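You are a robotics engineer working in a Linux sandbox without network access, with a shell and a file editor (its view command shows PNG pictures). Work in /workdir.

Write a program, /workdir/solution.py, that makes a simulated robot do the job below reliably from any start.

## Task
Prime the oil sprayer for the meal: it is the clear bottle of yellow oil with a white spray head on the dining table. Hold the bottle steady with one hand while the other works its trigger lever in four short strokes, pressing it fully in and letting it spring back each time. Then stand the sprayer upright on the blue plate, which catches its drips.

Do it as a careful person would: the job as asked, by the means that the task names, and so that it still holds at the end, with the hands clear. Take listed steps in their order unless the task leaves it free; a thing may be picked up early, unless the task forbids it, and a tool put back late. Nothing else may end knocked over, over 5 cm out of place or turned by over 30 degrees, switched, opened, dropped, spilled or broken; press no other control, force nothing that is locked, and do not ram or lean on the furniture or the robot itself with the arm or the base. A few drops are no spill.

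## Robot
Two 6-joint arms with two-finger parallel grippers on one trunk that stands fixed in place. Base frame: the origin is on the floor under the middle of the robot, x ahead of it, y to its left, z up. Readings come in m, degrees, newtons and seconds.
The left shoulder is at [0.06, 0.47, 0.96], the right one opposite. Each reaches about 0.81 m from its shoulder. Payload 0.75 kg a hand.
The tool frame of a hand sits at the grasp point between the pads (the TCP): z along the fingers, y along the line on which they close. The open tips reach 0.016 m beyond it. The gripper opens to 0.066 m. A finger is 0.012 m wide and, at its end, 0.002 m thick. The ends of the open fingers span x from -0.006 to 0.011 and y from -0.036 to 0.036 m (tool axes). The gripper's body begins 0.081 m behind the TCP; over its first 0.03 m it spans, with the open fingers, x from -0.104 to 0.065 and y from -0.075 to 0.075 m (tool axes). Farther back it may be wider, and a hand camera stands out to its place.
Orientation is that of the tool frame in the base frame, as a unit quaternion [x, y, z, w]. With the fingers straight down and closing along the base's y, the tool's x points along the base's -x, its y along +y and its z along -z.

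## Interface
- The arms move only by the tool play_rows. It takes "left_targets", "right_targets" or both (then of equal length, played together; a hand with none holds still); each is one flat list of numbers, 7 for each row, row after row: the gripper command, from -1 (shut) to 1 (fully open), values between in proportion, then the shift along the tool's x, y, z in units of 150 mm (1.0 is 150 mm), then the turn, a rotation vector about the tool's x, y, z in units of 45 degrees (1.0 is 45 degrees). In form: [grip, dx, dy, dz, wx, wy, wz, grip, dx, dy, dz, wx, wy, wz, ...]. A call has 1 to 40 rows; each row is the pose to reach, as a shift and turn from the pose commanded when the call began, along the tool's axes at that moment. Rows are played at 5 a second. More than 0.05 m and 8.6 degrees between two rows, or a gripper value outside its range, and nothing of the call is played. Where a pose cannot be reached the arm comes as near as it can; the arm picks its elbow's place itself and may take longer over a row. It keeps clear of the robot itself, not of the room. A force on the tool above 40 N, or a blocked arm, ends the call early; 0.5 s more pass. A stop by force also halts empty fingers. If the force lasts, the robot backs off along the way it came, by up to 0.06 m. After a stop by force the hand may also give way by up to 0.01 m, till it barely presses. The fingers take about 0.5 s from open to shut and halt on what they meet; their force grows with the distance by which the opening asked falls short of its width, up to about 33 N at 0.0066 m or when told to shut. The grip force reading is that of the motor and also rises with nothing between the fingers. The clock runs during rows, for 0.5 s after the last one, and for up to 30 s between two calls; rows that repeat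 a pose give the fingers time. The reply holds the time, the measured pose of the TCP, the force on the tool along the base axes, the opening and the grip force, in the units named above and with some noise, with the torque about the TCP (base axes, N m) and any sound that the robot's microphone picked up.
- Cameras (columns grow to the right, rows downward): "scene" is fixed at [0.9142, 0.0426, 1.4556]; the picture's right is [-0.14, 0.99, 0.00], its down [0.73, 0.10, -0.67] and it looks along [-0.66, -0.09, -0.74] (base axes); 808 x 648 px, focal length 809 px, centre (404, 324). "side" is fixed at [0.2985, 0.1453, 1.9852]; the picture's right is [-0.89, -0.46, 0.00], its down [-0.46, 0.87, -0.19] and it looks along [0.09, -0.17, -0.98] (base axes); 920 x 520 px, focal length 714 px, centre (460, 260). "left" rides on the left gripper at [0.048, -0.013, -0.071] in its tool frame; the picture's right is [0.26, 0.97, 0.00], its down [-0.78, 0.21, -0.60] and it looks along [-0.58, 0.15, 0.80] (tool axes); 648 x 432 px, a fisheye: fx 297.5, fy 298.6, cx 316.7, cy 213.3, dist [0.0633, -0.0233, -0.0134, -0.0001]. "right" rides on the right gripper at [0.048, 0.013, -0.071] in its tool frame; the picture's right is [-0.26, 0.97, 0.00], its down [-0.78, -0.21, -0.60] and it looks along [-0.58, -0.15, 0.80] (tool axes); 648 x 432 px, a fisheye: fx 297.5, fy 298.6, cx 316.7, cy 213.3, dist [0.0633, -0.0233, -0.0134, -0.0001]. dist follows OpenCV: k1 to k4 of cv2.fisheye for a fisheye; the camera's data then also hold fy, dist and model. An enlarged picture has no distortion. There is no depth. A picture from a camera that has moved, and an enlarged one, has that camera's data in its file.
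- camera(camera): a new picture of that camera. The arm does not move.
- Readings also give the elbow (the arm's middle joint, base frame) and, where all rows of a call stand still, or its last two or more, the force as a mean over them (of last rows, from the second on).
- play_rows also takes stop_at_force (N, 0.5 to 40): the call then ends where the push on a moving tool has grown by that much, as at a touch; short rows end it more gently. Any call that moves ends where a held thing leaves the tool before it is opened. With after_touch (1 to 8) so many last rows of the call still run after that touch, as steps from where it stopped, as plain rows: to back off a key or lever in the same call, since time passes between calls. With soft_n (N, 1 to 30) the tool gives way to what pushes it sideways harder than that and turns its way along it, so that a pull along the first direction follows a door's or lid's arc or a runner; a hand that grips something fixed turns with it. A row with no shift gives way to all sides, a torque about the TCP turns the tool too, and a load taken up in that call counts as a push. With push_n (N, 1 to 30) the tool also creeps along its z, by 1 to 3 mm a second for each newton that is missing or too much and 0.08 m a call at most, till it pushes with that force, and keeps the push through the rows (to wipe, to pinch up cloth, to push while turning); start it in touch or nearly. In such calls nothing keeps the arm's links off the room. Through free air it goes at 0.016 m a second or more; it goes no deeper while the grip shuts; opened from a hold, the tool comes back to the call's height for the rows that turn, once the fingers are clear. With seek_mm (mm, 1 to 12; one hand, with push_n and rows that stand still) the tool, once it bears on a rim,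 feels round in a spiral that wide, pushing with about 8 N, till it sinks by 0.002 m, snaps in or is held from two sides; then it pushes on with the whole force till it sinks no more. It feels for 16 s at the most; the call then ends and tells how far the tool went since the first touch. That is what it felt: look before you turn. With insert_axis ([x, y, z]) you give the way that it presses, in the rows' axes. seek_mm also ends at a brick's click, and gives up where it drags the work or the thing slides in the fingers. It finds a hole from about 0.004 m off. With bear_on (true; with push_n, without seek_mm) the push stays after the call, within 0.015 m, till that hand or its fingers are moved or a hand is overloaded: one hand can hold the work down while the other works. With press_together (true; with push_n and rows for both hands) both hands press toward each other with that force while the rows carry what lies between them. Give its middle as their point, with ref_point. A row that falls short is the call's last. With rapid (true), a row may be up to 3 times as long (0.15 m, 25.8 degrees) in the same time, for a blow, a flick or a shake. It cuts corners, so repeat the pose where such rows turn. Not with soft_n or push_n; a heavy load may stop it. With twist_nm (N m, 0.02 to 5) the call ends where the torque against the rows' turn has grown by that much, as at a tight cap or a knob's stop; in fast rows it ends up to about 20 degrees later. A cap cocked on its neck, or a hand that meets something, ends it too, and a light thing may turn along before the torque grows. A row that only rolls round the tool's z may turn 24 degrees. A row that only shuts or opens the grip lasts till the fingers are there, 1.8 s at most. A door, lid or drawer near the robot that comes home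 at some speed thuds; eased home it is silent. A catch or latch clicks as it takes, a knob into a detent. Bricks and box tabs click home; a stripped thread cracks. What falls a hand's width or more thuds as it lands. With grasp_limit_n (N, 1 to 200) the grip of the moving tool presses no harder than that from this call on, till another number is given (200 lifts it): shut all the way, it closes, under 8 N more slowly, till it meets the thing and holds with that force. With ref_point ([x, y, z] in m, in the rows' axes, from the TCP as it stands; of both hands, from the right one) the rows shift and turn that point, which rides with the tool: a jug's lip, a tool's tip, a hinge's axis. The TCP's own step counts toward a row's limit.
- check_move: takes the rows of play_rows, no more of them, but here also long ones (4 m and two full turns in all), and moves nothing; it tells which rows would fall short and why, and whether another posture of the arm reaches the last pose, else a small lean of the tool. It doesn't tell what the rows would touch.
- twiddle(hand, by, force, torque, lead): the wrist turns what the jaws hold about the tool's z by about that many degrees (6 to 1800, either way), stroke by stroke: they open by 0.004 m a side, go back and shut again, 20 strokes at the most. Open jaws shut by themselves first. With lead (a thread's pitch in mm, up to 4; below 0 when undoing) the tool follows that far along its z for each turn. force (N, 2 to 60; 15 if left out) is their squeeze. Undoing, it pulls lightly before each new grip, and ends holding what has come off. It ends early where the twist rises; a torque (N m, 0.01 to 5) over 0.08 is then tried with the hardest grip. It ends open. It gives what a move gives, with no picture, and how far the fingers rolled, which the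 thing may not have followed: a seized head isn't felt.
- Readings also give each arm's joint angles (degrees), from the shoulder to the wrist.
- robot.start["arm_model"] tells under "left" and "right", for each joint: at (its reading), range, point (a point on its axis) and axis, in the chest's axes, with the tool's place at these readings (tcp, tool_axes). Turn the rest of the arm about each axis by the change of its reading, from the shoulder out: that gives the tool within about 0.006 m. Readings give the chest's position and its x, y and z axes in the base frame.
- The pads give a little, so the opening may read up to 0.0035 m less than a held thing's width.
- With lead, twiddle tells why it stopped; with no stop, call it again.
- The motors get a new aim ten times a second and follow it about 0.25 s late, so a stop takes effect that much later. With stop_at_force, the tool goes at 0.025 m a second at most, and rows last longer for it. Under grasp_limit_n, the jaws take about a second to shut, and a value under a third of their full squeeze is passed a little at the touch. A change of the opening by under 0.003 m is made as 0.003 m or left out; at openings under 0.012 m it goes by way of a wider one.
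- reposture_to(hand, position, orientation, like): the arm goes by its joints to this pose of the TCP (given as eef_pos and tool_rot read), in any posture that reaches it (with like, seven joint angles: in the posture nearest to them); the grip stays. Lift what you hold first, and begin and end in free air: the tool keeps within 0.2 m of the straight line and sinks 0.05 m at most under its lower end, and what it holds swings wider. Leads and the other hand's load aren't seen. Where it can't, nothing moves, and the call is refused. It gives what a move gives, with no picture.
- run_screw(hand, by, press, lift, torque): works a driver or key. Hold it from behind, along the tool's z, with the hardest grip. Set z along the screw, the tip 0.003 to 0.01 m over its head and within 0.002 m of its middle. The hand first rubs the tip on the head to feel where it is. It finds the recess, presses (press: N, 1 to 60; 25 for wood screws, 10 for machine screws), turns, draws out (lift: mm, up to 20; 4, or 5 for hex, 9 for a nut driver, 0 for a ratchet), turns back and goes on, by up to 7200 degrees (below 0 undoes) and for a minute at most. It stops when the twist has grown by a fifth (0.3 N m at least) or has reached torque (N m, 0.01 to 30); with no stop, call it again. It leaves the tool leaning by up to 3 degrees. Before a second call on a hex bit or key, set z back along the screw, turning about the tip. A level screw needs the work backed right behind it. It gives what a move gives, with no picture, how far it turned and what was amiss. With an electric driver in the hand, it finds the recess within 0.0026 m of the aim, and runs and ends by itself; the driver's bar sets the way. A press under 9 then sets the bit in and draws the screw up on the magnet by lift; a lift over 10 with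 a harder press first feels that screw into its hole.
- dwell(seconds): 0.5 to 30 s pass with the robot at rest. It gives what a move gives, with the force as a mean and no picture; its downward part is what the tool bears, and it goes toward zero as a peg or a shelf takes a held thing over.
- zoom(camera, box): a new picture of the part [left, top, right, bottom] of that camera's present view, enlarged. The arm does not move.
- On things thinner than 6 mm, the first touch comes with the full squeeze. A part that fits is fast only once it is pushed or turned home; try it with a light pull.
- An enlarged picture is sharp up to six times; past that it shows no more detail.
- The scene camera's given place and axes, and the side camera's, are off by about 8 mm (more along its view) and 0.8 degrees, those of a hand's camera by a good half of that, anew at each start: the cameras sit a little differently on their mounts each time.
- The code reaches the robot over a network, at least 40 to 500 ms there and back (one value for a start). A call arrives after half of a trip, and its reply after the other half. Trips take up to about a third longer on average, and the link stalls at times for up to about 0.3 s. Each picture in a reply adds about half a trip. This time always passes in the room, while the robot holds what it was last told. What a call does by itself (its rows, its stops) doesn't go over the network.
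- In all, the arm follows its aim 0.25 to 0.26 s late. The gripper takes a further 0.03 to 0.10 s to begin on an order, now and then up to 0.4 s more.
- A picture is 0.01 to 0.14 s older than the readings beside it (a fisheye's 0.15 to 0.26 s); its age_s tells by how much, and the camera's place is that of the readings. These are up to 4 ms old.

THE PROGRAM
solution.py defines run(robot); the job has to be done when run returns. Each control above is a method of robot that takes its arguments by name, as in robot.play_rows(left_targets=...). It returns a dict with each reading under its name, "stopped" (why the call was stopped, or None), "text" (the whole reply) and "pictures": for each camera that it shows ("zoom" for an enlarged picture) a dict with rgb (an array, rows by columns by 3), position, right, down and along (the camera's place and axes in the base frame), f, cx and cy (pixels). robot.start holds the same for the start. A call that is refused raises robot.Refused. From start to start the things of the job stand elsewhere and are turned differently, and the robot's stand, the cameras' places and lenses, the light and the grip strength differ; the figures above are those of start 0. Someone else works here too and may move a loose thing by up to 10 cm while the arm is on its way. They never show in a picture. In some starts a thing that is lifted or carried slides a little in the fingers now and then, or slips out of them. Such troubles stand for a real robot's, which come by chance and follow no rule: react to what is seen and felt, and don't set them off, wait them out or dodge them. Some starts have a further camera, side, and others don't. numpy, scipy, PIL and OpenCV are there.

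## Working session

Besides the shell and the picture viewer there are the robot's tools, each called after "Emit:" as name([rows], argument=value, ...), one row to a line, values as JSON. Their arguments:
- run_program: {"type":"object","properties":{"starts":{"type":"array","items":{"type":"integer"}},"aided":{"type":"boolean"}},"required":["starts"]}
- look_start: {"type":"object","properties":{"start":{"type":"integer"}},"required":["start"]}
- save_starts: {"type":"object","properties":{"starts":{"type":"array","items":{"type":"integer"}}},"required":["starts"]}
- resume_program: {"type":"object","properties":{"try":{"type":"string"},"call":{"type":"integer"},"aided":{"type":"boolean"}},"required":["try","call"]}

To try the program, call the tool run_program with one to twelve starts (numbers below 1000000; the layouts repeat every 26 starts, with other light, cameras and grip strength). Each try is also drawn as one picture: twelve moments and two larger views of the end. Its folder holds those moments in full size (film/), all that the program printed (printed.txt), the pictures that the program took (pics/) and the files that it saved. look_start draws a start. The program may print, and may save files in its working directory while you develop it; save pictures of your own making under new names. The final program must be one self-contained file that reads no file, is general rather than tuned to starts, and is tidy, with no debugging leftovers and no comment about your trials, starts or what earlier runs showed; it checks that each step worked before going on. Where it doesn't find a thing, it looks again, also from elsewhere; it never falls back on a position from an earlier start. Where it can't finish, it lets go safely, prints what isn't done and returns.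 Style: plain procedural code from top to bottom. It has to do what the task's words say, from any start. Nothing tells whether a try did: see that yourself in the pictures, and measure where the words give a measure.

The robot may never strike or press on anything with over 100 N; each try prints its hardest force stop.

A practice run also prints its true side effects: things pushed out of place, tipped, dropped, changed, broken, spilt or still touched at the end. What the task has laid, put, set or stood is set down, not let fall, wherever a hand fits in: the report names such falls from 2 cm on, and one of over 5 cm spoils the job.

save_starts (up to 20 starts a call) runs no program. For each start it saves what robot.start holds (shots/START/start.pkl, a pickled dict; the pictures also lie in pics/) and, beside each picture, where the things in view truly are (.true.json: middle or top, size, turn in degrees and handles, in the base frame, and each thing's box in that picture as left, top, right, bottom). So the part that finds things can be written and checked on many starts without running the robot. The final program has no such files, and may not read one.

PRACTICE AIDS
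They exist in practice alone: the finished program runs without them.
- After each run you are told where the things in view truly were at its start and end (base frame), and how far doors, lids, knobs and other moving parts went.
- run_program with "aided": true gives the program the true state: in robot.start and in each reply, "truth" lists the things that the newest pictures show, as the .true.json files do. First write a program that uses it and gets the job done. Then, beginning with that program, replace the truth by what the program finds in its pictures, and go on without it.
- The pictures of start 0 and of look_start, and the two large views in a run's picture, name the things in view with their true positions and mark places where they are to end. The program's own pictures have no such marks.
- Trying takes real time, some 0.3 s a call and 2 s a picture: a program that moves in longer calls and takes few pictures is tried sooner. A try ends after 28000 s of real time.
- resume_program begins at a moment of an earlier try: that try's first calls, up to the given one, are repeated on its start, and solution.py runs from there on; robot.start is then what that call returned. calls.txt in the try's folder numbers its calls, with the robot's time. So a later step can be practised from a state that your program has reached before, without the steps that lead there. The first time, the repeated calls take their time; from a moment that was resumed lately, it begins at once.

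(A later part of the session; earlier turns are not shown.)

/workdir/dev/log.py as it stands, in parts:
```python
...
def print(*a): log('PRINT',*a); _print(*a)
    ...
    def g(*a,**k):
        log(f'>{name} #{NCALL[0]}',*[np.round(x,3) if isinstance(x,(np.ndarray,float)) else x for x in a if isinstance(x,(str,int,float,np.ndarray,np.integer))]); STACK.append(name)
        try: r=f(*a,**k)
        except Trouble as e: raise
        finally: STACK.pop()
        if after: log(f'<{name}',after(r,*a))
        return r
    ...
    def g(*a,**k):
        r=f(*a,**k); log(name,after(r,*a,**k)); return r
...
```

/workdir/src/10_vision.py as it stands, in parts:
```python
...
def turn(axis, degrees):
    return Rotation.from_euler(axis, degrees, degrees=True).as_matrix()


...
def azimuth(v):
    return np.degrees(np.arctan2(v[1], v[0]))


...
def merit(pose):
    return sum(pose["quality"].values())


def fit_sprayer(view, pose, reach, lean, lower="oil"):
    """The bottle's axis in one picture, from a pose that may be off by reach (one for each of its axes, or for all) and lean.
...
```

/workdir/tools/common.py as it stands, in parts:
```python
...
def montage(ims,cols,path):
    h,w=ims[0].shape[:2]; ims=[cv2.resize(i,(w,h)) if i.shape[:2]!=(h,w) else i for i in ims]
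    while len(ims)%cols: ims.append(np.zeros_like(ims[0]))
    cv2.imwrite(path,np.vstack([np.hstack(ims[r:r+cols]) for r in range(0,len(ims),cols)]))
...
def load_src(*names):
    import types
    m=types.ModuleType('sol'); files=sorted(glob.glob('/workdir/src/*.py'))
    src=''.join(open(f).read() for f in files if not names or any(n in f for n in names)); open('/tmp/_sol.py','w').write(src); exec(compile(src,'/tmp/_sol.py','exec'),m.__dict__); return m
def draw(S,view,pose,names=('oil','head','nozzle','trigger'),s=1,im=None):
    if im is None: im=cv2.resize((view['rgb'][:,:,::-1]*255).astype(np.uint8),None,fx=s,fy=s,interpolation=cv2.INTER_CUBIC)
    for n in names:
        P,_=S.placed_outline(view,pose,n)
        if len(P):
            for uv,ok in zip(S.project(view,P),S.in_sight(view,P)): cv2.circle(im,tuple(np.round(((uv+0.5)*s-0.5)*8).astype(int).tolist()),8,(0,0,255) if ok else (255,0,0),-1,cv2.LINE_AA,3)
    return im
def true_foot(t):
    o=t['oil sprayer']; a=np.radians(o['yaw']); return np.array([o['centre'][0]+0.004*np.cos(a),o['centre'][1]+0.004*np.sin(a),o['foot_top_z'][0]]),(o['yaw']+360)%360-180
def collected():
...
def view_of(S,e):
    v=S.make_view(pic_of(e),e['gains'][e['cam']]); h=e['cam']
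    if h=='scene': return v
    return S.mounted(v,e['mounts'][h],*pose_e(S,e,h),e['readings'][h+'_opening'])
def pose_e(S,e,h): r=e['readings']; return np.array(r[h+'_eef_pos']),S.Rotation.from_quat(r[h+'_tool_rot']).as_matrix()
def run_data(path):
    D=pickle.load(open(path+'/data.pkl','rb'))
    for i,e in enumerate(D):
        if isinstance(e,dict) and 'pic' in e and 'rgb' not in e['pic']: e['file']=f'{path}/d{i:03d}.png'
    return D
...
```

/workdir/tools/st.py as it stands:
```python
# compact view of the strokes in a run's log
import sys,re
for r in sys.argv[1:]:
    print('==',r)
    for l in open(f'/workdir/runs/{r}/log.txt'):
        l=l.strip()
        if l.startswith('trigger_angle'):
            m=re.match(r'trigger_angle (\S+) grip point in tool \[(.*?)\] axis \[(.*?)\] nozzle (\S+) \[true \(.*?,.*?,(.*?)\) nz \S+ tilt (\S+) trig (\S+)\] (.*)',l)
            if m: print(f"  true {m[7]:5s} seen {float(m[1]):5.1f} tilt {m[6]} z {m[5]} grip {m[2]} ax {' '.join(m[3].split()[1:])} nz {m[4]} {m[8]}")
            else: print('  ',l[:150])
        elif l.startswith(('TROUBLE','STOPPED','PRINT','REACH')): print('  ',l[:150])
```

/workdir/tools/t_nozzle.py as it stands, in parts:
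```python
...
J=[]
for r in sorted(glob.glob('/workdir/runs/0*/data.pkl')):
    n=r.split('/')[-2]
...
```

```bash
cd /workdir; export OMP_NUM_THREADS=1 OPENBLAS_NUM_THREADS=1; cat tools/hv.py; python3 tools/hv.py 035_start9:75 035_start9:76 035_start9:77 035_start9:12 035_start9:42 035_start9:52
```

```text
# hv.py run:idx ... : pictures with the last fit that the program made in them (-r: refit with the present source)
import sys; sys.path.insert(0,'/workdir/tools')
from common import *
S=load_src(); ims=[]; np.set_printoptions(suppress=True); args=[a for a in sys.argv[1:] if a[0]!='-']
for a in args:
    r,i=a.split(':'); e=run_data('/workdir/runs/'+r)[int(i)]; v=view_of(S,e); f,nz=true_foot(e['truth'])
    F=max(e['fits'],key=lambda F:S.merit(F['result'])) if e.get('fits') else None
    p=S.upright(f,nz) if not F else S.fit_sprayer(v,F['start'],*F['args']) if '-r' in sys.argv else F['result']
    print(a,e['tag'],np.round(p['foot']-f,3),np.round(np.degrees(p['axes'][:2,2]),1),{k:round(float(x),2) for k,x in p.get('quality',{}).items()})
    if '-y' in sys.argv: v=dict(v,rgb=np.repeat(v['yellow'][...,None],3,2))
    im=draw(S,v,p,('oil','head')); 
    if e['cam']=='scene':
        c=np.clip(S.project(v,f+[0,0,.1]).astype(int),[162,108],v['size']-[162,108]); im=cv2.resize(im[c[1]-108:c[1]+108,c[0]-162:c[0]+162],None,fx=2,fy=2)
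    cv2.putText(im,a,(5,425),0,.5,(0,255,0),1); ims.append(im)
montage(ims,min(2 if len(ims)<5 else 3,len(ims)),'/tmp/a.png')
035_start9:75 carry [-0.002 -0.017 -0.004] [ 3.2 -1.6] {'oil': 0.67, 'head': 0.45, 'match': 1.08}
035_start9:76 carry [-0.027 -0.037  0.008] [16.6  7.1] {'oil': 0.44, 'head': 0.4, 'match': 0.7}
035_start9:77 straighten [-0.039 -0.028  0.014] [19.5  5.2] {'oil': 0.42, 'head': 0.37, 'match': 0.58}
035_start9:12 straighten [ 0.003 -0.01   0.024] [2.5 2.4] {'oil': 0.1, 'head': 0.41, 'match': 0.55}
035_start9:42 straighten [-0.004 -0.003  0.018] [ 6.  -2.2] {'oil': 0.31, 'head': 0.27, 'match': 0.74}
035_start9:52 carry [ 0.01   0.003 -0.009] [-0.9 -1. ] {'oil': 0.17, 'head': 0.5, 'match': 0.74}
```

View /tmp/a.png

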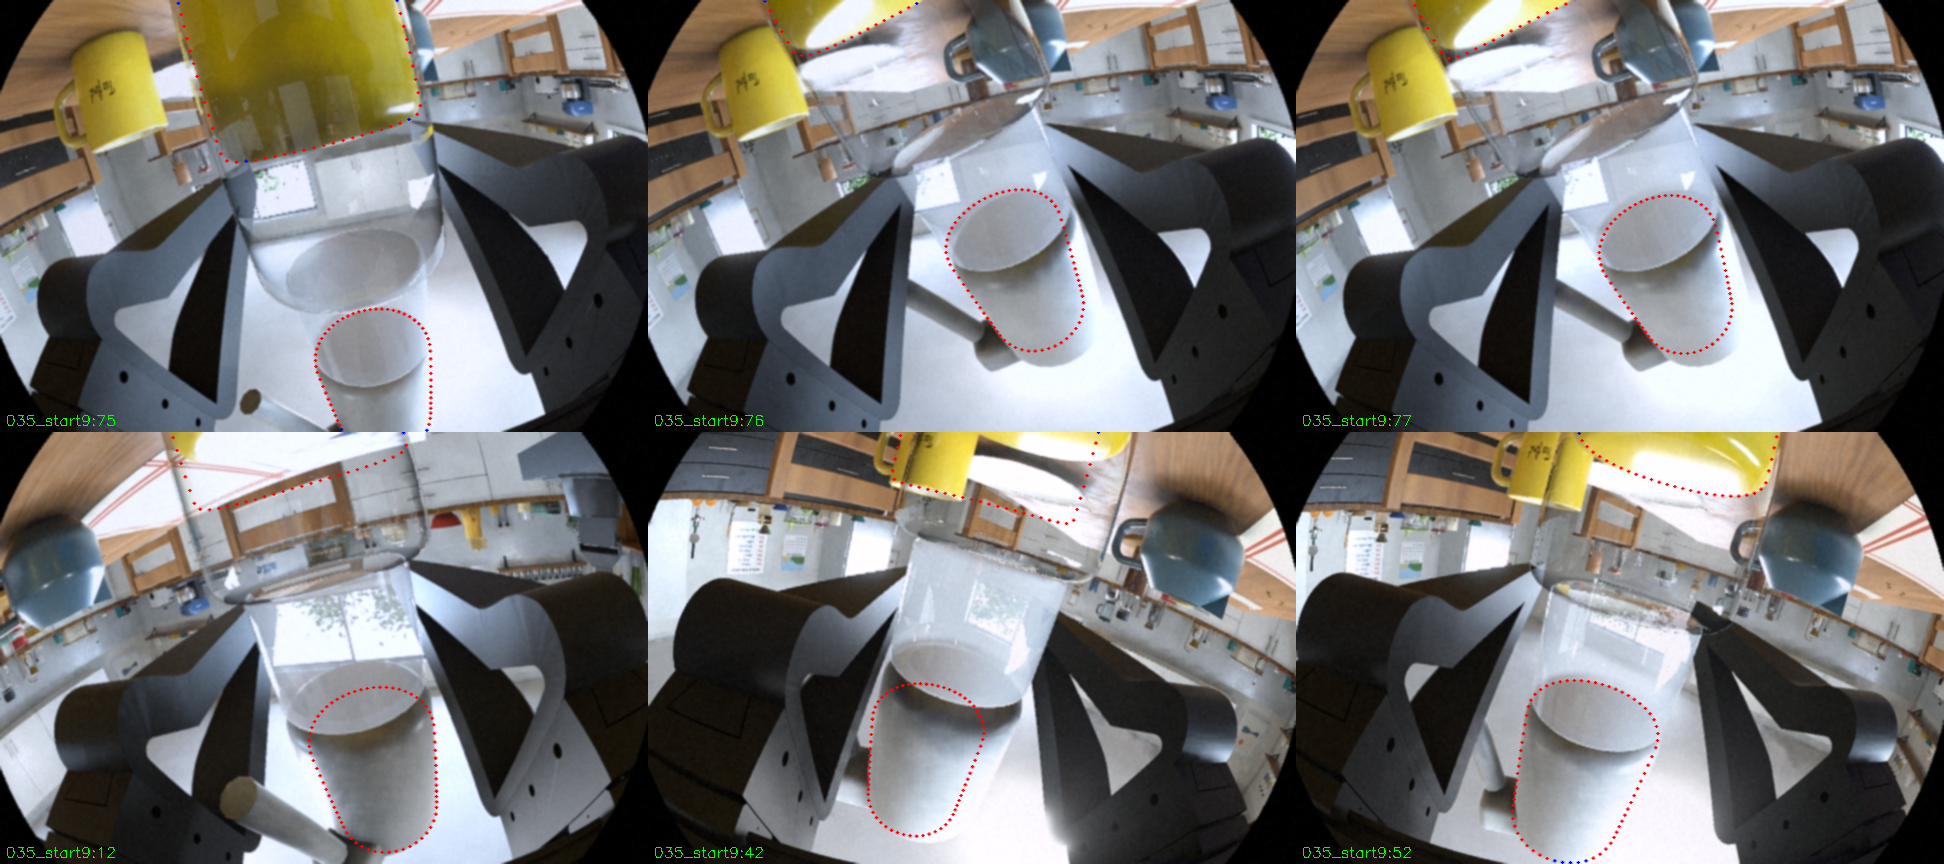

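```bash
cd /workdir; export OMP_NUM_THREADS=1 OPENBLAS_NUM_THREADS=1; cat > tools/t_slip.py <<'EOF'
import sys; sys.path.insert(0,'/workdir/tools')
from common import *
from multiprocessing import Pool
S=load_src(); np.set_printoptions(suppress=True,linewidth=220,precision=1)
J=[]
for r in sorted(glob.glob('/workdir/runs/0*/data.pkl')):
    n=r.split('/')[-2]
    if int(n[:3])<int(sys.argv[1]): continue
    try: D=run_data(r[:-9])
    except Exception: continue
    last=None; good=None
    for i,e in enumerate(D):
        if not(isinstance(e,dict) and e.get('holder')==e.get('cam') and e.get('fits') and 'oil sprayer' in e['truth']): continue
        tcp,tool=pose_e(S,e,e['cam']); h=e['held']; z=true_foot(e['truth'])[0][2]
        if e['tag'].endswith('grasp'): good=(tcp[2]-z,h); last=None
        if not good: continue
        slide=tcp[2]-z-good[0]
        if (slide>.02 or e['truth']['oil sprayer'].get('tilt',0)>12) and (last is None or i-last>2): J.append((n,i,e,slide,good[1])); last=i
def one(j):
    n,i,e,slide,h=j; v=view_of(S,e); tcp,tool=pose_e(S,e,e['cam']); h=e['held']; out=[]
    st={"foot":tcp+tool@h['foot'],"axes":tool@h['axes'],"pressed":0.}
    R=S.turn('z',S.azimuth(tool[:,2])); fits=[]
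    low=dict(st,foot=st['foot']-.025*st['axes'][:,2])
    for s,a in ((st,((.01,.01,.03),14)),(low,((.02,.02,.025),25,'oil')),(low,((.02,.02,.025),25,'neck'))):
        q=S.fit_sprayer(v,s,*a); fits.append(q); g=(tcp-q['foot'])@q['axes']
        out.append(f"m{S.merit(q):.1f} h{g[2]*1e3:.0f} off{np.hypot(*g[:2])*1e3:.0f} lean{np.degrees(q['axes'][:,2]@R)[:2]}")
    im=draw(S,v,fits[-1],('oil','neck','head')); cv2.putText(im,f'{n}:{i}',(5,425),0,.6,(0,255,0),2)
    return f"{n}:{i} o{e['readings'][e['cam']+'_opening']*1e3:.0f} h{112+slide*1e3:.0f} tilt {e['truth']['oil sprayer'].get('tilt')} | "+' | '.join(out),im
with Pool(2) as pool: R=pool.map(one,J)
for r in R: print(r[0])
pickle.dump(R,open('/tmp/slip.pkl','wb')); montage([cv2.resize(R[k][1],(486,324)) for k in np.linspace(0,len(R)-1,16).astype(int)],4,'/tmp/a.png')
EOF
time python3 tools/t_slip.py 22
```

```text
027_start12:13 o44 h160 tilt 1 | m1.0 h123 off3 lean[ 6.1 -1.5] | m1.2 h130 off13 lean[-4.5  4.1] | m1.9 h159 off1 lean[0.4 0.9]
027_start12:38 o51 h146 tilt 4 | m2.1 h151 off3 lean[-5.2  6.4] | m2.1 h151 off3 lean[-5.2  6.4] | m1.9 h149 off5 lean[-2.6  5.6]
027_start12:53 o58 h149 tilt 2 | m2.0 h149 off6 lean[-6.2  4.1] | m2.0 h149 off6 lean[-6.5  4.1] | m1.9 h146 off3 lean[-3.3  3.8]
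027_start12:66 o45 h157 tilt 1 | m0.9 h127 off1 lean[-0.4  1. ] | m1.1 h154 off8 lean[-5.6  4.2] | m2.2 h157 off1 lean[-1.  1.]
027_start12:79 o49 h152 tilt 4 | m1.6 h147 off0 lean[1.1 3.7] | m1.9 h140 off26 lean[14.3  5.7] | m1.7 h151 off10 lean[-1.8  5.6]
027_start12:112 o42 h158 tilt 0 | m0.9 h119 off2 lean[-1.8  4. ] | m0.8 h136 off3 lean[-5.5 -0.2] | m2.1 h159 off7 lean[0.2 2. ]
028_start1:8 o57 h146 tilt 1 | m2.4 h149 off1 lean[-8.1  4. ] | m2.5 h149 off2 lean[-8.4  4.1] | m1.9 h146 off3 lean[-4.7  2.7]
028_start1:92 o42 h154 tilt 0 | m1.5 h154 off2 lean[ 2.3 -2.8] | m1.4 h157 off1 lean[-1.7 -3.6] | m1.6 h155 off3 lean[ 4.9 -3.6]
028_start12:64 o60 h106 tilt 17 | m2.0 h110 off3 lean[14.2 -5.7] | m1.8 h108 off6 lean[13.6 -4.6] | m1.6 h119 off22 lean[32.9 -9.8]
028_start16:9 o58 h148 tilt 2 | m1.4 h145 off3 lean[0.9 1.2] | m1.5 h142 off3 lean[5.6 1.7] | m1.1 h120 off14 lean[39.5 -1.6]
028_start16:42 o42 h159 tilt 0 | m2.6 h156 off0 lean[4.2 3. ] | m2.7 h157 off0 lean[3.8 2.8] | m2.0 h155 off3 lean[7.  2.8]
028_start19:23 o42 h153 tilt 1 | m1.9 h151 off6 lean[-3.7  3.8] | m2.0 h153 off5 lean[-5.1  3. ] | m2.1 h151 off9 lean[-0.   2.4]
028_start20:9 o57 h140 tilt 1 | m2.4 h138 off1 lean[0.4 3.2] | m2.4 h138 off1 lean[0.5 3.1] | m1.9 h139 off2 lean[1.9 2.7]
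028_start20:35 o57 h141 tilt 2 | m2.5 h136 off1 lean[0.6 1.9] | m2.5 h136 off1 lean[0.6 1.9] | m1.8 h137 off2 lean[1.8 1.5]
031_start15:85 o60 h116 tilt 13 | m2.5 h108 off5 lean[-7.3 -8.5] | m2.5 h108 off5 lean[-7.3 -8.5] | m2.2 h107 off8 lean[-4.4 -8.4]
031_start22:49 o62 h112 tilt 15 | m2.4 h104 off1 lean[-2.3 11.9] | m2.3 h104 off2 lean[-2.3 13.5] | m1.7 h103 off2 lean[-5.3 13. ]
032_start11:25 o56 h142 tilt 1 | m1.8 h141 off3 lean[ 1.7 -1. ] | m1.7 h141 off3 lean[ 1.7 -1. ] | m2.1 h141 off5 lean[ 3.5 -1.1]
032_start11:56 o56 h129 tilt 13 | m1.8 h120 off2 lean[-5.8  7.7] | m1.8 h119 off3 lean[-4.8  7.9] | m2.2 h116 off11 lean[-6.6  7.3]
032_start7:9 o56 h145 tilt 1 | m1.8 h144 off2 lean[-0.4  2.1] | m1.7 h144 off2 lean[-0.4  2.1] | m1.6 h142 off4 lean[3.  0.4]
032_start9:9 o56 h146 tilt 1 | m1.4 h145 off5 lean[-1.1 -3. ] | m1.4 h144 off3 lean[ 0.2 -2.6] | m1.9 h143 off4 lean[ 1.  -1.5]
032_start9:23 o48 h149 tilt 2 | m1.0 h122 off2 lean[ 3.8 -4. ] | m1.2 h151 off7 lean[-2.6 -4.2] | m1.8 h150 off8 lean[-1.3 -4.3]
034_start7:9 o50 h154 tilt 1 | m1.7 h151 off2 lean[-0.8  1.8] | m1.7 h151 off3 lean[-0.7  1.7] | m1.6 h149 off5 lean[2.4 0.3]
035_start10:9 o58 h145 tilt 1 | m1.8 h142 off1 lean[2.7 1. ] | m1.8 h142 off1 lean[2.9 0.9] | m1.8 h143 off0 lean[4.3 0.8]
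035_start10:20 o58 h148 tilt 0 | m1.9 h144 off2 lean[ 3.2 -0.4] | m1.9 h144 off2 lean[ 3.  -0.3] | m1.8 h144 off3 lean[ 3.3 -0.1]
035_start10:32 o59 h148 tilt 1 | m1.5 h147 off6 lean[2.  0.9] | m1.5 h147 off6 lean[1.8 1. ] | m2.0 h145 off2 lean[ 4.6 -0.5]
035_start10:61 o43 h157 tilt 0 | m1.3 h131 off9 lean[ 9.7 -0.8] | m1.5 h156 off2 lean[ 1.2 -0.1] | m1.9 h155 off2 lean[ 4.2 -1.8]
035_start10:72 o42 h156 tilt 0 | m1.2 h131 off7 lean[ 8.2 -1.7] | m1.6 h155 off5 lean[ 0.6 -0.1] | m1.7 h153 off7 lean[ 6.5 -0.3]
035_start12:22 o57 h148 tilt 1 | m1.9 h149 off2 lean[-5.7  4. ] | m1.9 h149 off2 lean[-5.6  4. ] | m1.9 h147 off3 lean[-2.3  3.1]
035_start4:10 o43 h154 tilt 0 | m2.4 h153 off1 lean[-2.4  0.3] | m2.3 h155 off1 lean[-4.1  0.7] | m2.0 h151 off1 lean[-1.6 -0. ]
035_start8:25 o62 h115 tilt 15 | m2.5 h105 off1 lean[ -1.3 -13.8] | m2.5 h105 off1 lean[ -1.3 -13.8] | m2.2 h105 off4 lean[  0.8 -13.8]
035_start9:12 o42 h156 tilt 1 | m1.1 h136 off2 lean[ 3.1 -1.6] | m1.2 h153 off4 lean[-1.4 -1.5] | m1.9 h152 off6 lean[ 0.5 -1.8]
035_start9:42 o43 h160 tilt 0 | m1.3 h133 off9 lean[6.7 2. ] | m1.5 h161 off1 lean[-1.4 -0.7] | m1.7 h158 off2 lean[ 1.8 -0.1]
035_start9:52 o56 h148 tilt 1 | m1.4 h147 off1 lean[-0.2 -1.3] | m1.3 h147 off2 lean[ 0.1 -1.3] | m1.6 h145 off5 lean[ 6.3 -0.9]
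035_start9:64 o45 h156 tilt 0 | m1.3 h131 off11 lean[6.4 2.6] | m1.2 h156 off4 lean[-1.5 -0.7] | m1.7 h154 off0 lean[3.  0.6]
035_start9:76 o48 h160 tilt 16 | m1.4 h149 off4 lean[19.6  6.4] | m2.0 h158 off8 lean[ 9.7 11.7] | m2.0 h156 off3 lean[14.6  9.7]
real	0m38.061s
user	1m1.246s
sys	0m3.200s
```

View /tmp/a.png

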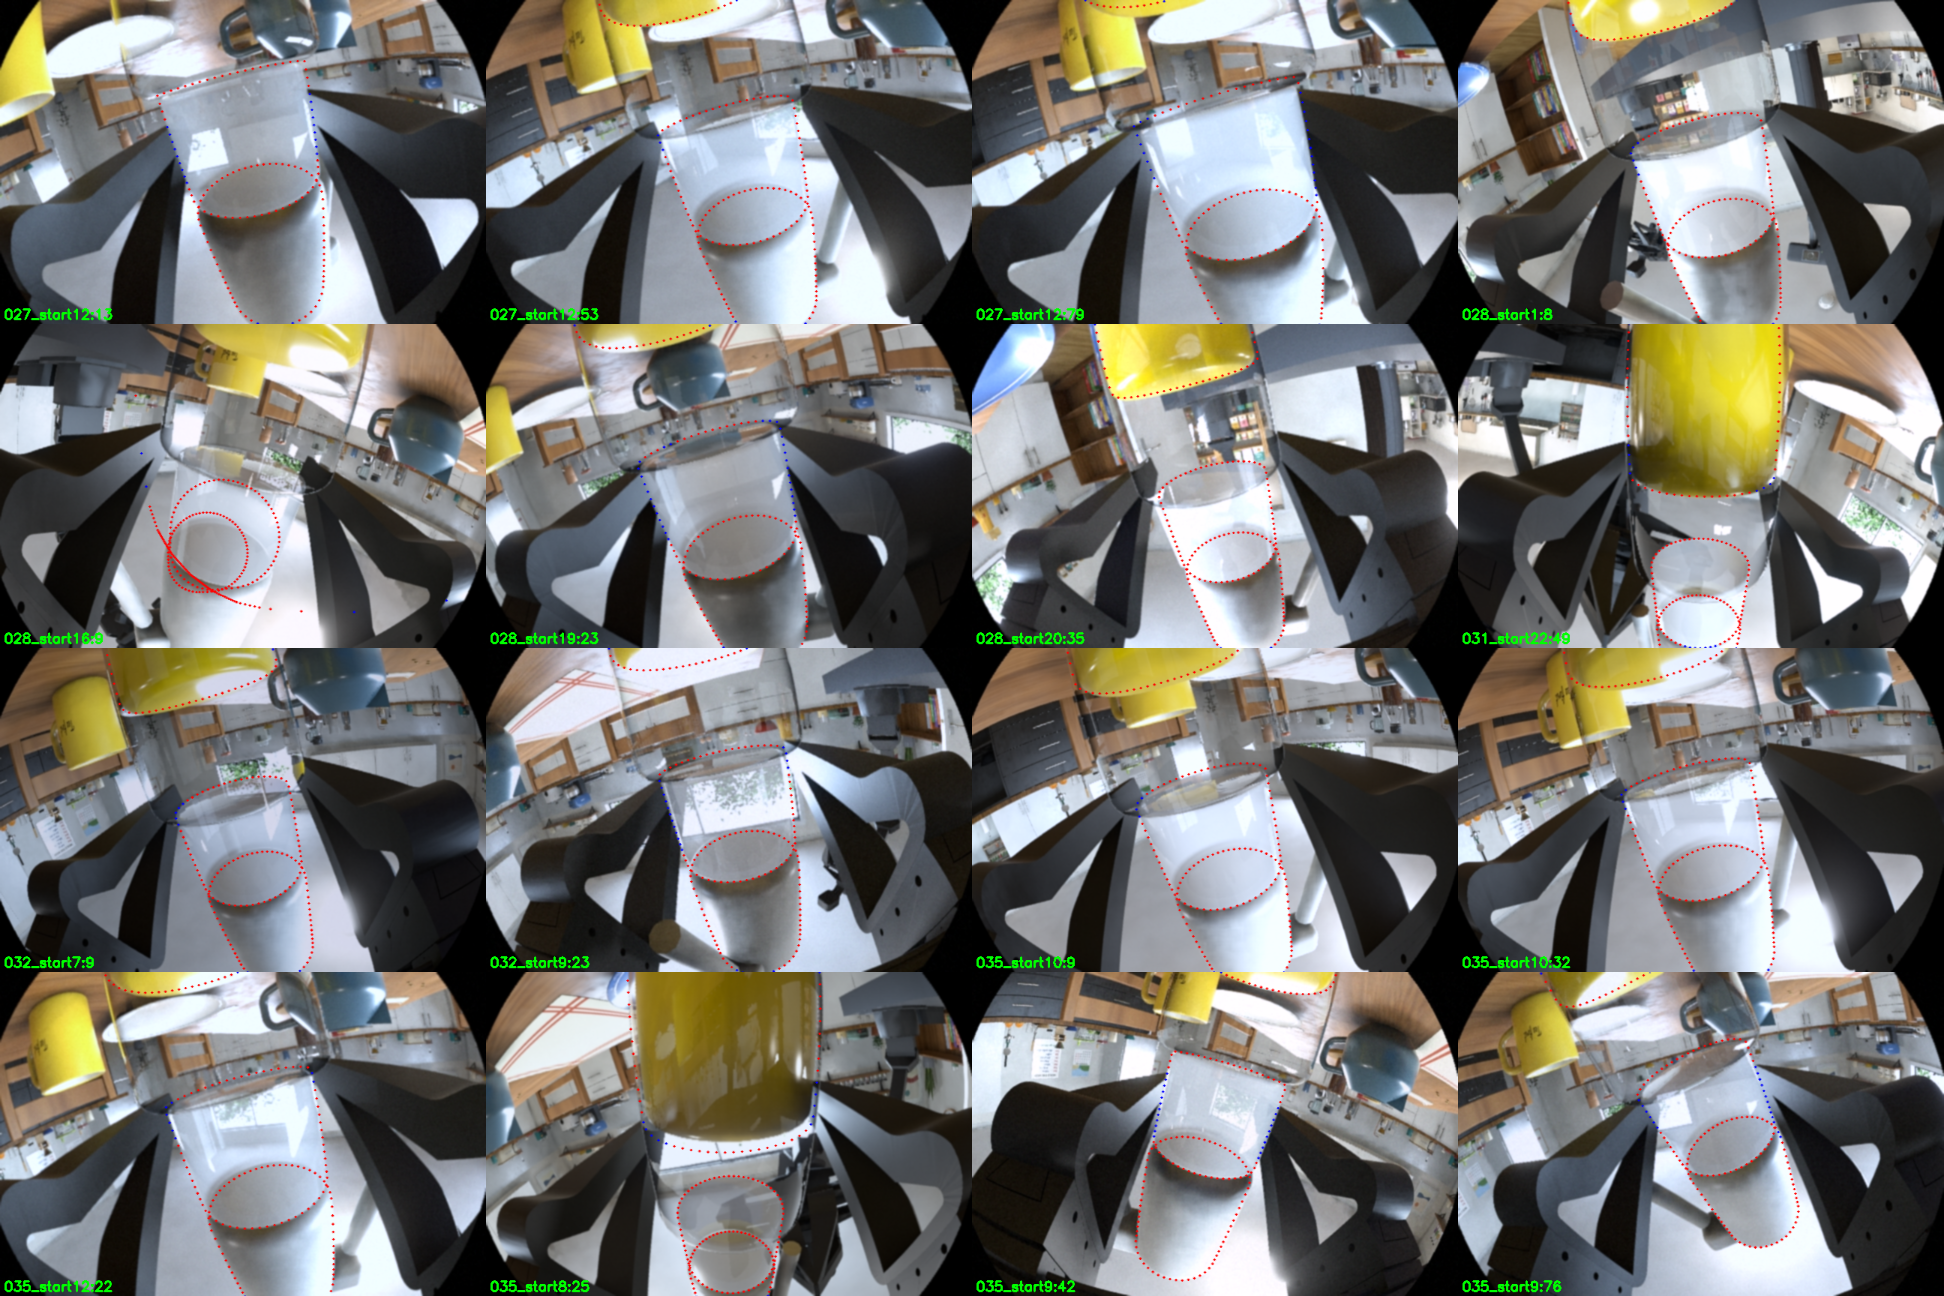

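```bash
cd /workdir; python3 tools/st.py 035_start5 035_start8 035_start12 035_start13 035_start10| cut -c1-190
```

```text
== 035_start5
  true -0.0  seen  -1.6 tilt 2 z 0.783 grip -3.4  0.  -0.2 ax 0. -15.8 nz 84.1 [37] push 8.0 F [9.0, 3.0] o0.058
  true 20.0  seen  20.5 tilt 1 z 0.784 grip -3.3  0.  -0.4 ax -0.1 -16.3 nz 84.7 [38] push 8.0 F [20.0, 10.0] o0.058
  true -0.0  seen   2.0 tilt 1 z 0.783 grip -3.2 -0.  -0.9 ax -0.1 -18.5 nz 86.5 [39] push 8.0 F [2.0, 4.0] o0.058
  true 18.8  seen  19.3 tilt 3 z 0.783 grip -3.  -0.  -1.3 ax -0.2 -19.6 nz 85.2 [40] push 8.0 F [19.0, 13.0] o0.0577
  true 20.0  seen  20.4 tilt 4 z 0.783 grip -3.  -0.  -1.4 ax -0.3 -19.8 nz 84.7 [41] push 10.0 F [8.0, 11.0] o0.058
  true 20.0  seen  20.3 tilt 4 z 0.783 grip -3.  -0.1 -1.5 ax -0.5 -19.8 nz 85.3 [42] push 12.0 F [25.0, 17.0] o0.0577
  true -0.0  seen   1.8 tilt 4 z 0.781 grip -3.  -0.1 -1.7 ax -0.7 -20.9 nz 87.2 [43] push 10.0 F [13.0, 8.0] o0.0577
  true 20.0  seen  20.7 tilt 6 z 0.780 grip -2.7 -0.2 -2.2 ax -0.8 -22.4 nz 86.5 [44] push 10.0 F [21.0, 10.0] o0.0577
  true -0.0  seen  -0.0 tilt 8 z 0.779 grip -2.6 -0.2 -2.6 ax -0.9 -24.1 nz 86.6 [45] push 10.0 F [6.0, 11.0] o0.0577
  true 20.0  seen  20.4 tilt 10 z 0.779 grip -2.4 -0.2 -3.1 ax -1.1 -25.5 nz 85.7 [46] push 10.0 F [9.0, 13.0] o0.0577
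  true -0.0  seen  -3.4 tilt 12 z 0.778 grip -0.2 -0.1 -2.8 ax -1.1 -27.8 nz 84.6 [47] push 10.0 F [13.0, 6.0] o0.0577
   PRINT Starting again: the bottle has slid in the fingers
   PRINT The sprayer is primed and stands on the blue plate.
== 035_start8
  true -0.0  seen   0.1 tilt 2 z 0.786 grip -0.5  0.1 -0.6 ax -0.6 -15.9 nz 88.4 [17] push 8.0 F [4.0, 3.0] o0.0571
  true 5.5   seen   4.3 tilt 3 z 0.785 grip -0.5  0.  -0.7 ax -0.6 -16.1 nz 88.3 [18] push 8.0 F [10.0, 12.0] o0.0571
  true 8.3   seen   7.2 tilt 4 z 0.785 grip -0.7 -0.1 -0.9 ax -1.3 -16.1 nz 88.8 [19] push 11.8 F [16.0, 16.0] o0.0573
  true 11.8  seen  10.8 tilt 5 z 0.786 grip -1.2 -0.3 -1.2 ax -2.5 -15.8 nz 89.4 [20] push 16.3 F [35.0, 17.0] o0.0574
  true 15.4  seen  15.6 tilt 6 z 0.786 grip -1.6 -0.4 -1.4 ax -3.5 -15.5 nz 89.9 [21] push 20.8 F [32.0, 31.0] o0.0578
  true 18.3  seen  18.7 tilt 7 z 0.786 grip -2.3 -0.6 -1.7 ax -4.9 -15.1 nz 90.1 [22] push 23.5 F [35.0, 29.0] o0.0582
  true 20.0  seen  20.4 tilt 9 z 0.785 grip -2.9 -0.8 -1.8 ax -5.9 -14.8 nz 89.6 [23] push 25.5 F [26.0, 20.0] o0.0587
  true -0.0  seen  -2.5 tilt 8 z 0.783 grip -3.  -0.7 -2.  ax -6.4 -15.1 nz 90.1 [24] push 25.5 F [3.0, 10.0] o0.0589
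  true 20.0  seen  20.1 tilt 15 z 0.788 grip -6.  -2.1 -3.5 ax -12.7 -15.1 nz 93.4 [25] push 25.5 F [38.0, 30.0] o0.0619
  true -0.0  seen  -1.6 tilt 14 z 0.784 grip -5.9 -1.9 -3.5 ax -12.5 -15.2 nz 93.9 [26] push 25.5 F [3.0, 9.0] o0.0619
   PRINT Starting again: the bottle has slid in the fingers
  true -0.0  seen  -1.1 tilt 2 z 0.780 grip -0.5  0.  -1.4 ax -0.6 -15.8 nz 85.6 [46] push 8.0 F [4.0, 3.0] o0.057
  true 8.2   seen   7.6 tilt 3 z 0.780 grip -0.5 -0.2 -1.7 ax -0.7 -16.6 nz 85.9 [47] push 8.0 F [29.0, 8.0] o0.0571
  true 11.6  seen  11.3 tilt 2 z 0.782 grip -0.4 -0.2 -1.8 ax -0.9 -17.1 nz 86.3 [48] push 11.0 F [19.0, 17.0] o0.057
  true 13.2  seen  13.3 tilt 3 z 0.781 grip -0.7 -0.3 -2.1 ax -1.7 -17. nz 86.8 [49] push 13.8 F [13.0, 21.0] o0.0571
  true 17.0  seen  17.3 tilt 3 z 0.782 grip -0.9 -0.4 -2.2 ax -2. -17. nz 86.2 [50] push 16.6 F [12.0, 15.0] o0.0571
  true 20.0  seen  20.3 tilt 3 z 0.782 grip -0.9 -0.3 -2.2 ax -2.2 -17. nz 86.3 [51] push 18.6 F [17.0, 17.0] o0.0571
  true 20.0  seen  20.4 tilt 4 z 0.781 grip -1.2 -0.5 -2.4 ax -2.9 -16.9 nz 86.0 [52] push 20.6 F [26.0, 24.0] o0.0573
  true -0.0  seen  -2.4 tilt 3 z 0.779 grip -1.3 -0.4 -2.4 ax -3.1 -17. nz 86.1 [53] push 18.6 F [12.0, 8.0] o0.0573
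  true 20.0  seen  20.5 tilt 4 z 0.781 grip -1.3 -0.5 -2.4 ax -3.1 -16.9 nz 86.8 [54] push 18.6 F [32.0, 21.0] o0.0573
  true -0.0  seen   1.7 tilt 3 z 0.780 grip -1.3 -0.4 -2.5 ax -3.1 -17.6 nz 88.5 [55] push 18.6 F [3.0, 7.0] o0.0573
   PRINT The sprayer is primed and stands on the blue plate.
== 035_start12
   PRINT Starting again: the bottle has slid in the fingers
   PRINT Starting again: the bottle has slid in the fingers
  true -0.0  seen   1.2 tilt 1 z 0.799 grip 3.2 0.1 6.  ax -0.1 -17.9 nz 79.5 [46] push 8.0 F [6.0, 3.0] o0.0585
  true 11.2  seen  11.8 tilt 1 z 0.798 grip 3.1 0.1 5.9 ax -0.2 -17.9 nz 79.6 [47] push 8.0 F [18.0, 26.0] o0.0585
  true 11.1  seen  11.7 tilt 1 z 0.798 grip 3.1 0.1 5.9 ax -0.2 -17.8 nz 79.7 [48] push 10.0 F [21.0, 11.0] o0.0585
  true 13.3  seen  13.7 tilt 1 z 0.799 grip 2.9 0.1 6.  ax -0.2 -17.7 nz 79.5 [49] push 12.5 F [25.0, 22.0] o0.0585
  true 16.3  seen  16.1 tilt 2 z 0.800 grip 1.8 0.1 6.2 ax -0.6 -16.9 nz 79.1 [50] push 14.8 F [21.0, 23.0] o0.0585
  true 18.9  seen  18.6 tilt 2 z 0.799 grip 1.3 0.2 5.9 ax -1. -15.5 nz 78.9 [51] push 16.8 F [18.0, 21.0] o0.0585
  true 20.0  seen  19.7 tilt 3 z 0.799 grip 1.  0.1 6.  ax -1.4 -15.4 nz 78.3 [52] push 18.8 F [23.0, 32.0] o0.0585
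  true 20.0  seen  19.6 tilt 4 z 0.798 grip  0.6 -0.   6.  ax -2.1 -15.2 nz 78.2 [53] push 20.8 F [27.0, 19.0] o0.0588
  true -0.0  seen   0.8 tilt 2 z 0.798 grip 1.5 0.1 6.1 ax -2.4 -18.1 nz 80.1 [54] push 18.8 F [9.0, 13.0] o0.0588
  true 20.0  seen  19.7 tilt 3 z 0.800 grip 0.4 0.  6.2 ax -2.4 -15.2 nz 78.5 [55] push 18.8 F [25.0, 32.0] o0.0588
  true -0.0  seen  -1.5 tilt 2 z 0.798 grip 0.7 0.  6.1 ax -2.5 -17.3 nz 79.1 [56] push 18.8 F [3.0, 3.0] o0.0588
  true 20.0  seen  19.4 tilt 5 z 0.799 grip 0.3 0.  6.1 ax -2.7 -13.8 nz 77.5 [57] push 18.8 F [28.0, 27.0] o0.0588
  true -0.0  seen  -2.7 tilt 2 z 0.798 grip 1.1 0.4 7.  ax -3.2 -19. nz 77.8 [58] push 18.8 F [11.0, 16.0] o0.0588
  true 20.0  seen  19.6 tilt 4 z 0.799 grip  0.4 -0.   6.1 ax -3. -14.2 nz 77.9 [59] push 18.8 F [24.0, 34.0] o0.0591
  true -0.0  seen  -2.0 tilt 2 z 0.798 grip 1.  0.4 7.  ax -3.5 -19. nz 78.2 [60] push 18.8 F [1.0, 5.0] o0.0588
   PRINT Starting again: the bottle has slid in the fingers
   PRINT The sprayer is primed and stands on the blue plate.
== 035_start13
   STOPPED reposture_to stopped (right hand): the force on the tool passed its limit at 40 N (the readings are from after the stop); the commanded pose i
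   PRINT Starting again: the right arm was stopped on its way: stopped (right hand): the force on the tool passed its limit at 40 N (the readings are fro
   STOPPED reposture_to stopped (right hand): the force on the tool passed its limit at 40 N (the readings are from after the stop); the commanded pose i
   PRINT Starting again: the right arm was stopped on its way: stopped (right hand): the force on the tool passed its limit at 40 N (the readings are fro
  true -0.0  seen   2.1 tilt 1 z 0.793 grip -1.4 -0.2 -0.  ax -0.2 -15.3 nz -97.9 [77] push 8.0 F [5.0, 6.0] o0.0583
  true 8.4   seen   9.0 tilt 1 z 0.794 grip -1.4 -0.3 -0.1 ax -0.4 -15.3 nz -95.7 [78] push 8.0 F [14.0, 24.0] o0.0583
  true 10.5  seen  10.8 tilt 1 z 0.794 grip -1.4 -0.2 -0.1 ax -0.4 -15.3 nz -95.5 [79] push 10.6 F [10.0, 17.0] o0.0583
  true 13.6  seen  13.8 tilt 1 z 0.796 grip -1.4 -0.2 -0.1 ax -0.3 -15.3 nz -95.3 [80] push 13.6 F [21.0, 18.0] o0.0583
  true 17.4  seen  17.5 tilt 1 z 0.795 grip -1.7 -0.1 -0.1 ax 0.4 -14.9 nz -95.1 [81] push 16.1 F [18.0, 18.0] o0.0585
  true 19.8  seen  19.9 tilt 2 z 0.795 grip -2.   0.1 -0.2 ax 1.2 -14.7 nz -95.4 [82] push 18.1 F [22.0, 20.0] o0.0585
  true 20.0  seen  20.0 tilt 3 z 0.794 grip -2.6  0.5 -0.4 ax 2.5 -14.7 nz -95.7 [83] push 20.1 F [20.0, 19.0] o0.0585
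  true -0.0  seen   1.2 tilt 3 z 0.793 grip -2.7  0.5 -0.8 ax 3.1 -15.8 nz -97.8 [84] push 18.1 F [9.0, 9.0] o0.0585
  true 20.0  seen  20.0 tilt 4 z 0.795 grip -2.9  0.7 -1.  ax 3.5 -16. nz -96.4 [85] push 18.1 F [23.0, 29.0] o0.0585
  true -0.0  seen   1.1 tilt 5 z 0.794 grip -2.8  0.7 -1.4 ax 3.8 -17.3 nz -98.4 [86] push 18.1 F [10.0, 5.0] o0.0585
  true 20.0  seen  19.9 tilt 5 z 0.795 grip -2.8  0.8 -1.3 ax 3.8 -17.4 nz -96.9 [87] push 18.1 F [24.0, 25.0] o0.0585
  true -0.0  seen   1.0 tilt 6 z 0.793 grip -2.7  0.7 -1.7 ax 3.9 -18.5 nz -98.4 [88] push 18.1 F [8.0, 10.0] o0.0587
  true 20.0  seen  20.0 tilt 6 z 0.794 grip -2.7  0.8 -1.7 ax 4. -18.5 nz -96.9 [89] push 18.1 F [24.0, 28.0] o0.0587
  true -0.0  seen   1.0 tilt 7 z 0.793 grip -2.5  0.8 -2.  ax 4.1 -19.4 nz -98.6 [90] push 18.1 F [6.0, 6.0] o0.0587
   PRINT The sprayer is primed and stands on the blue plate.
== 035_start10
   PRINT Starting again: the bottle has slid in the fingers
   PRINT Starting again: the bottle has slid in the fingers
   PRINT Starting again: the bottle has slid in the fingers
   STOPPED play_rows stopped in row 6 (right hand): the held thing left the tool; the commanded pose is now the measured one | t: 252.8
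   PRINT Starting again: a move of the right hand was stopped: stopped in row 6 (right hand): the held thing left the tool; the commanded pose is now the
   STOPPED play_rows stopped in row 7 (right hand): the held thing left the tool; the commanded pose is now the measured one | t: 302.2
   PRINT Starting again: a move of the right hand was stopped: stopped in row 7 (right hand): the held thing left the tool; the commanded pose is now the
  true -0.0  seen  -1.5 tilt 2 z 0.772 grip -1.9 -0.  -0.  ax -0. -16.1 nz 82.8 [95] push 8.0 F [4.0, 4.0] o0.0578
  true 12.7  seen  12.2 tilt 2 z 0.774 grip -1.8 -0.1 -0.1 ax -0.1 -16.1 nz 83.4 [96] push 8.0 F [16.0, 18.0] o0.0578
  true 13.1  seen  13.1 tilt 3 z 0.773 grip -2.  -0.2 -0.2 ax -0.4 -16.2 nz 83.8 [97] push 10.0 F [18.0, 21.0] o0.0578
  true 15.5  seen  15.1 tilt 3 z 0.774 grip -2.1 -0.2 -0.4 ax -0.7 -16.2 nz 83.9 [98] push 12.1 F [21.0, 13.0] o0.0578
  true 16.3  seen  16.4 tilt 4 z 0.774 grip -2.4 -0.4 -0.8 ax -1.6 -16.2 nz 84.4 [99] push 14.1 F [19.0, 12.0] o0.0578
  true 17.9  seen  18.3 tilt 5 z 0.774 grip -2.6 -0.5 -0.9 ax -2.2 -16.1 nz 84.8 [100] push 16.1 F [20.0, 15.0] o0.0578
  true 20.0  seen  20.3 tilt 5 z 0.774 grip -2.9 -0.6 -1.2 ax -2.7 -16.2 nz 84.2 [101] push 18.1 F [24.0, 22.0] o0.0578
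  true 20.0  seen  20.4 tilt 6 z 0.774 grip -3.2 -0.7 -1.5 ax -3.5 -16.1 nz 85.0 [102] push 20.1 F [19.0, 30.0] o0.0581
  true -0.0  seen   0.9 tilt 5 z 0.772 grip -3.3 -0.7 -1.5 ax -3.7 -16.1 nz 86.7 [103] push 18.1 F [11.0, 6.0] o0.0581
  true 20.0  seen  20.3 tilt 6 z 0.774 grip -3.3 -0.7 -1.6 ax -3.7 -16.2 nz 85.3 [104] push 18.1 F [22.0, 18.0] o0.0581
  true -0.0  seen  -0.6 tilt 5 z 0.773 grip -3.3 -0.7 -1.6 ax -3.8 -17.1 nz 86.1 [105] push 18.1 F [8.0, 7.0] o0.0581
  true 20.0  seen  20.3 tilt 7 z 0.774 grip -3.3 -0.8 -1.8 ax -4. -17.1 nz 85.6 [106] push 18.1 F [33.0, 22.0] o0.0581
  true -0.0  seen   0.9 tilt 6 z 0.773 grip -3.4 -0.7 -1.9 ax -4.3 -17.9 nz 87.5 [107] push 18.1 F [6.0, 6.0] o0.0581
  true 20.0  seen  20.4 tilt 7 z 0.774 grip -3.3 -0.8 -2.  ax -4.3 -17.9 nz 86.6 [108] push 18.1 F [30.0, 19.0] o0.0581
  true -0.0  seen   1.1 tilt 5 z 0.773 grip -3.4 -0.7 -2.  ax -4.2 -18.8 nz 88.2 [109] push 18.1 F [10.0, 7.0] o0.0581
   PRINT The sprayer is primed and stands on the blue plate.
```

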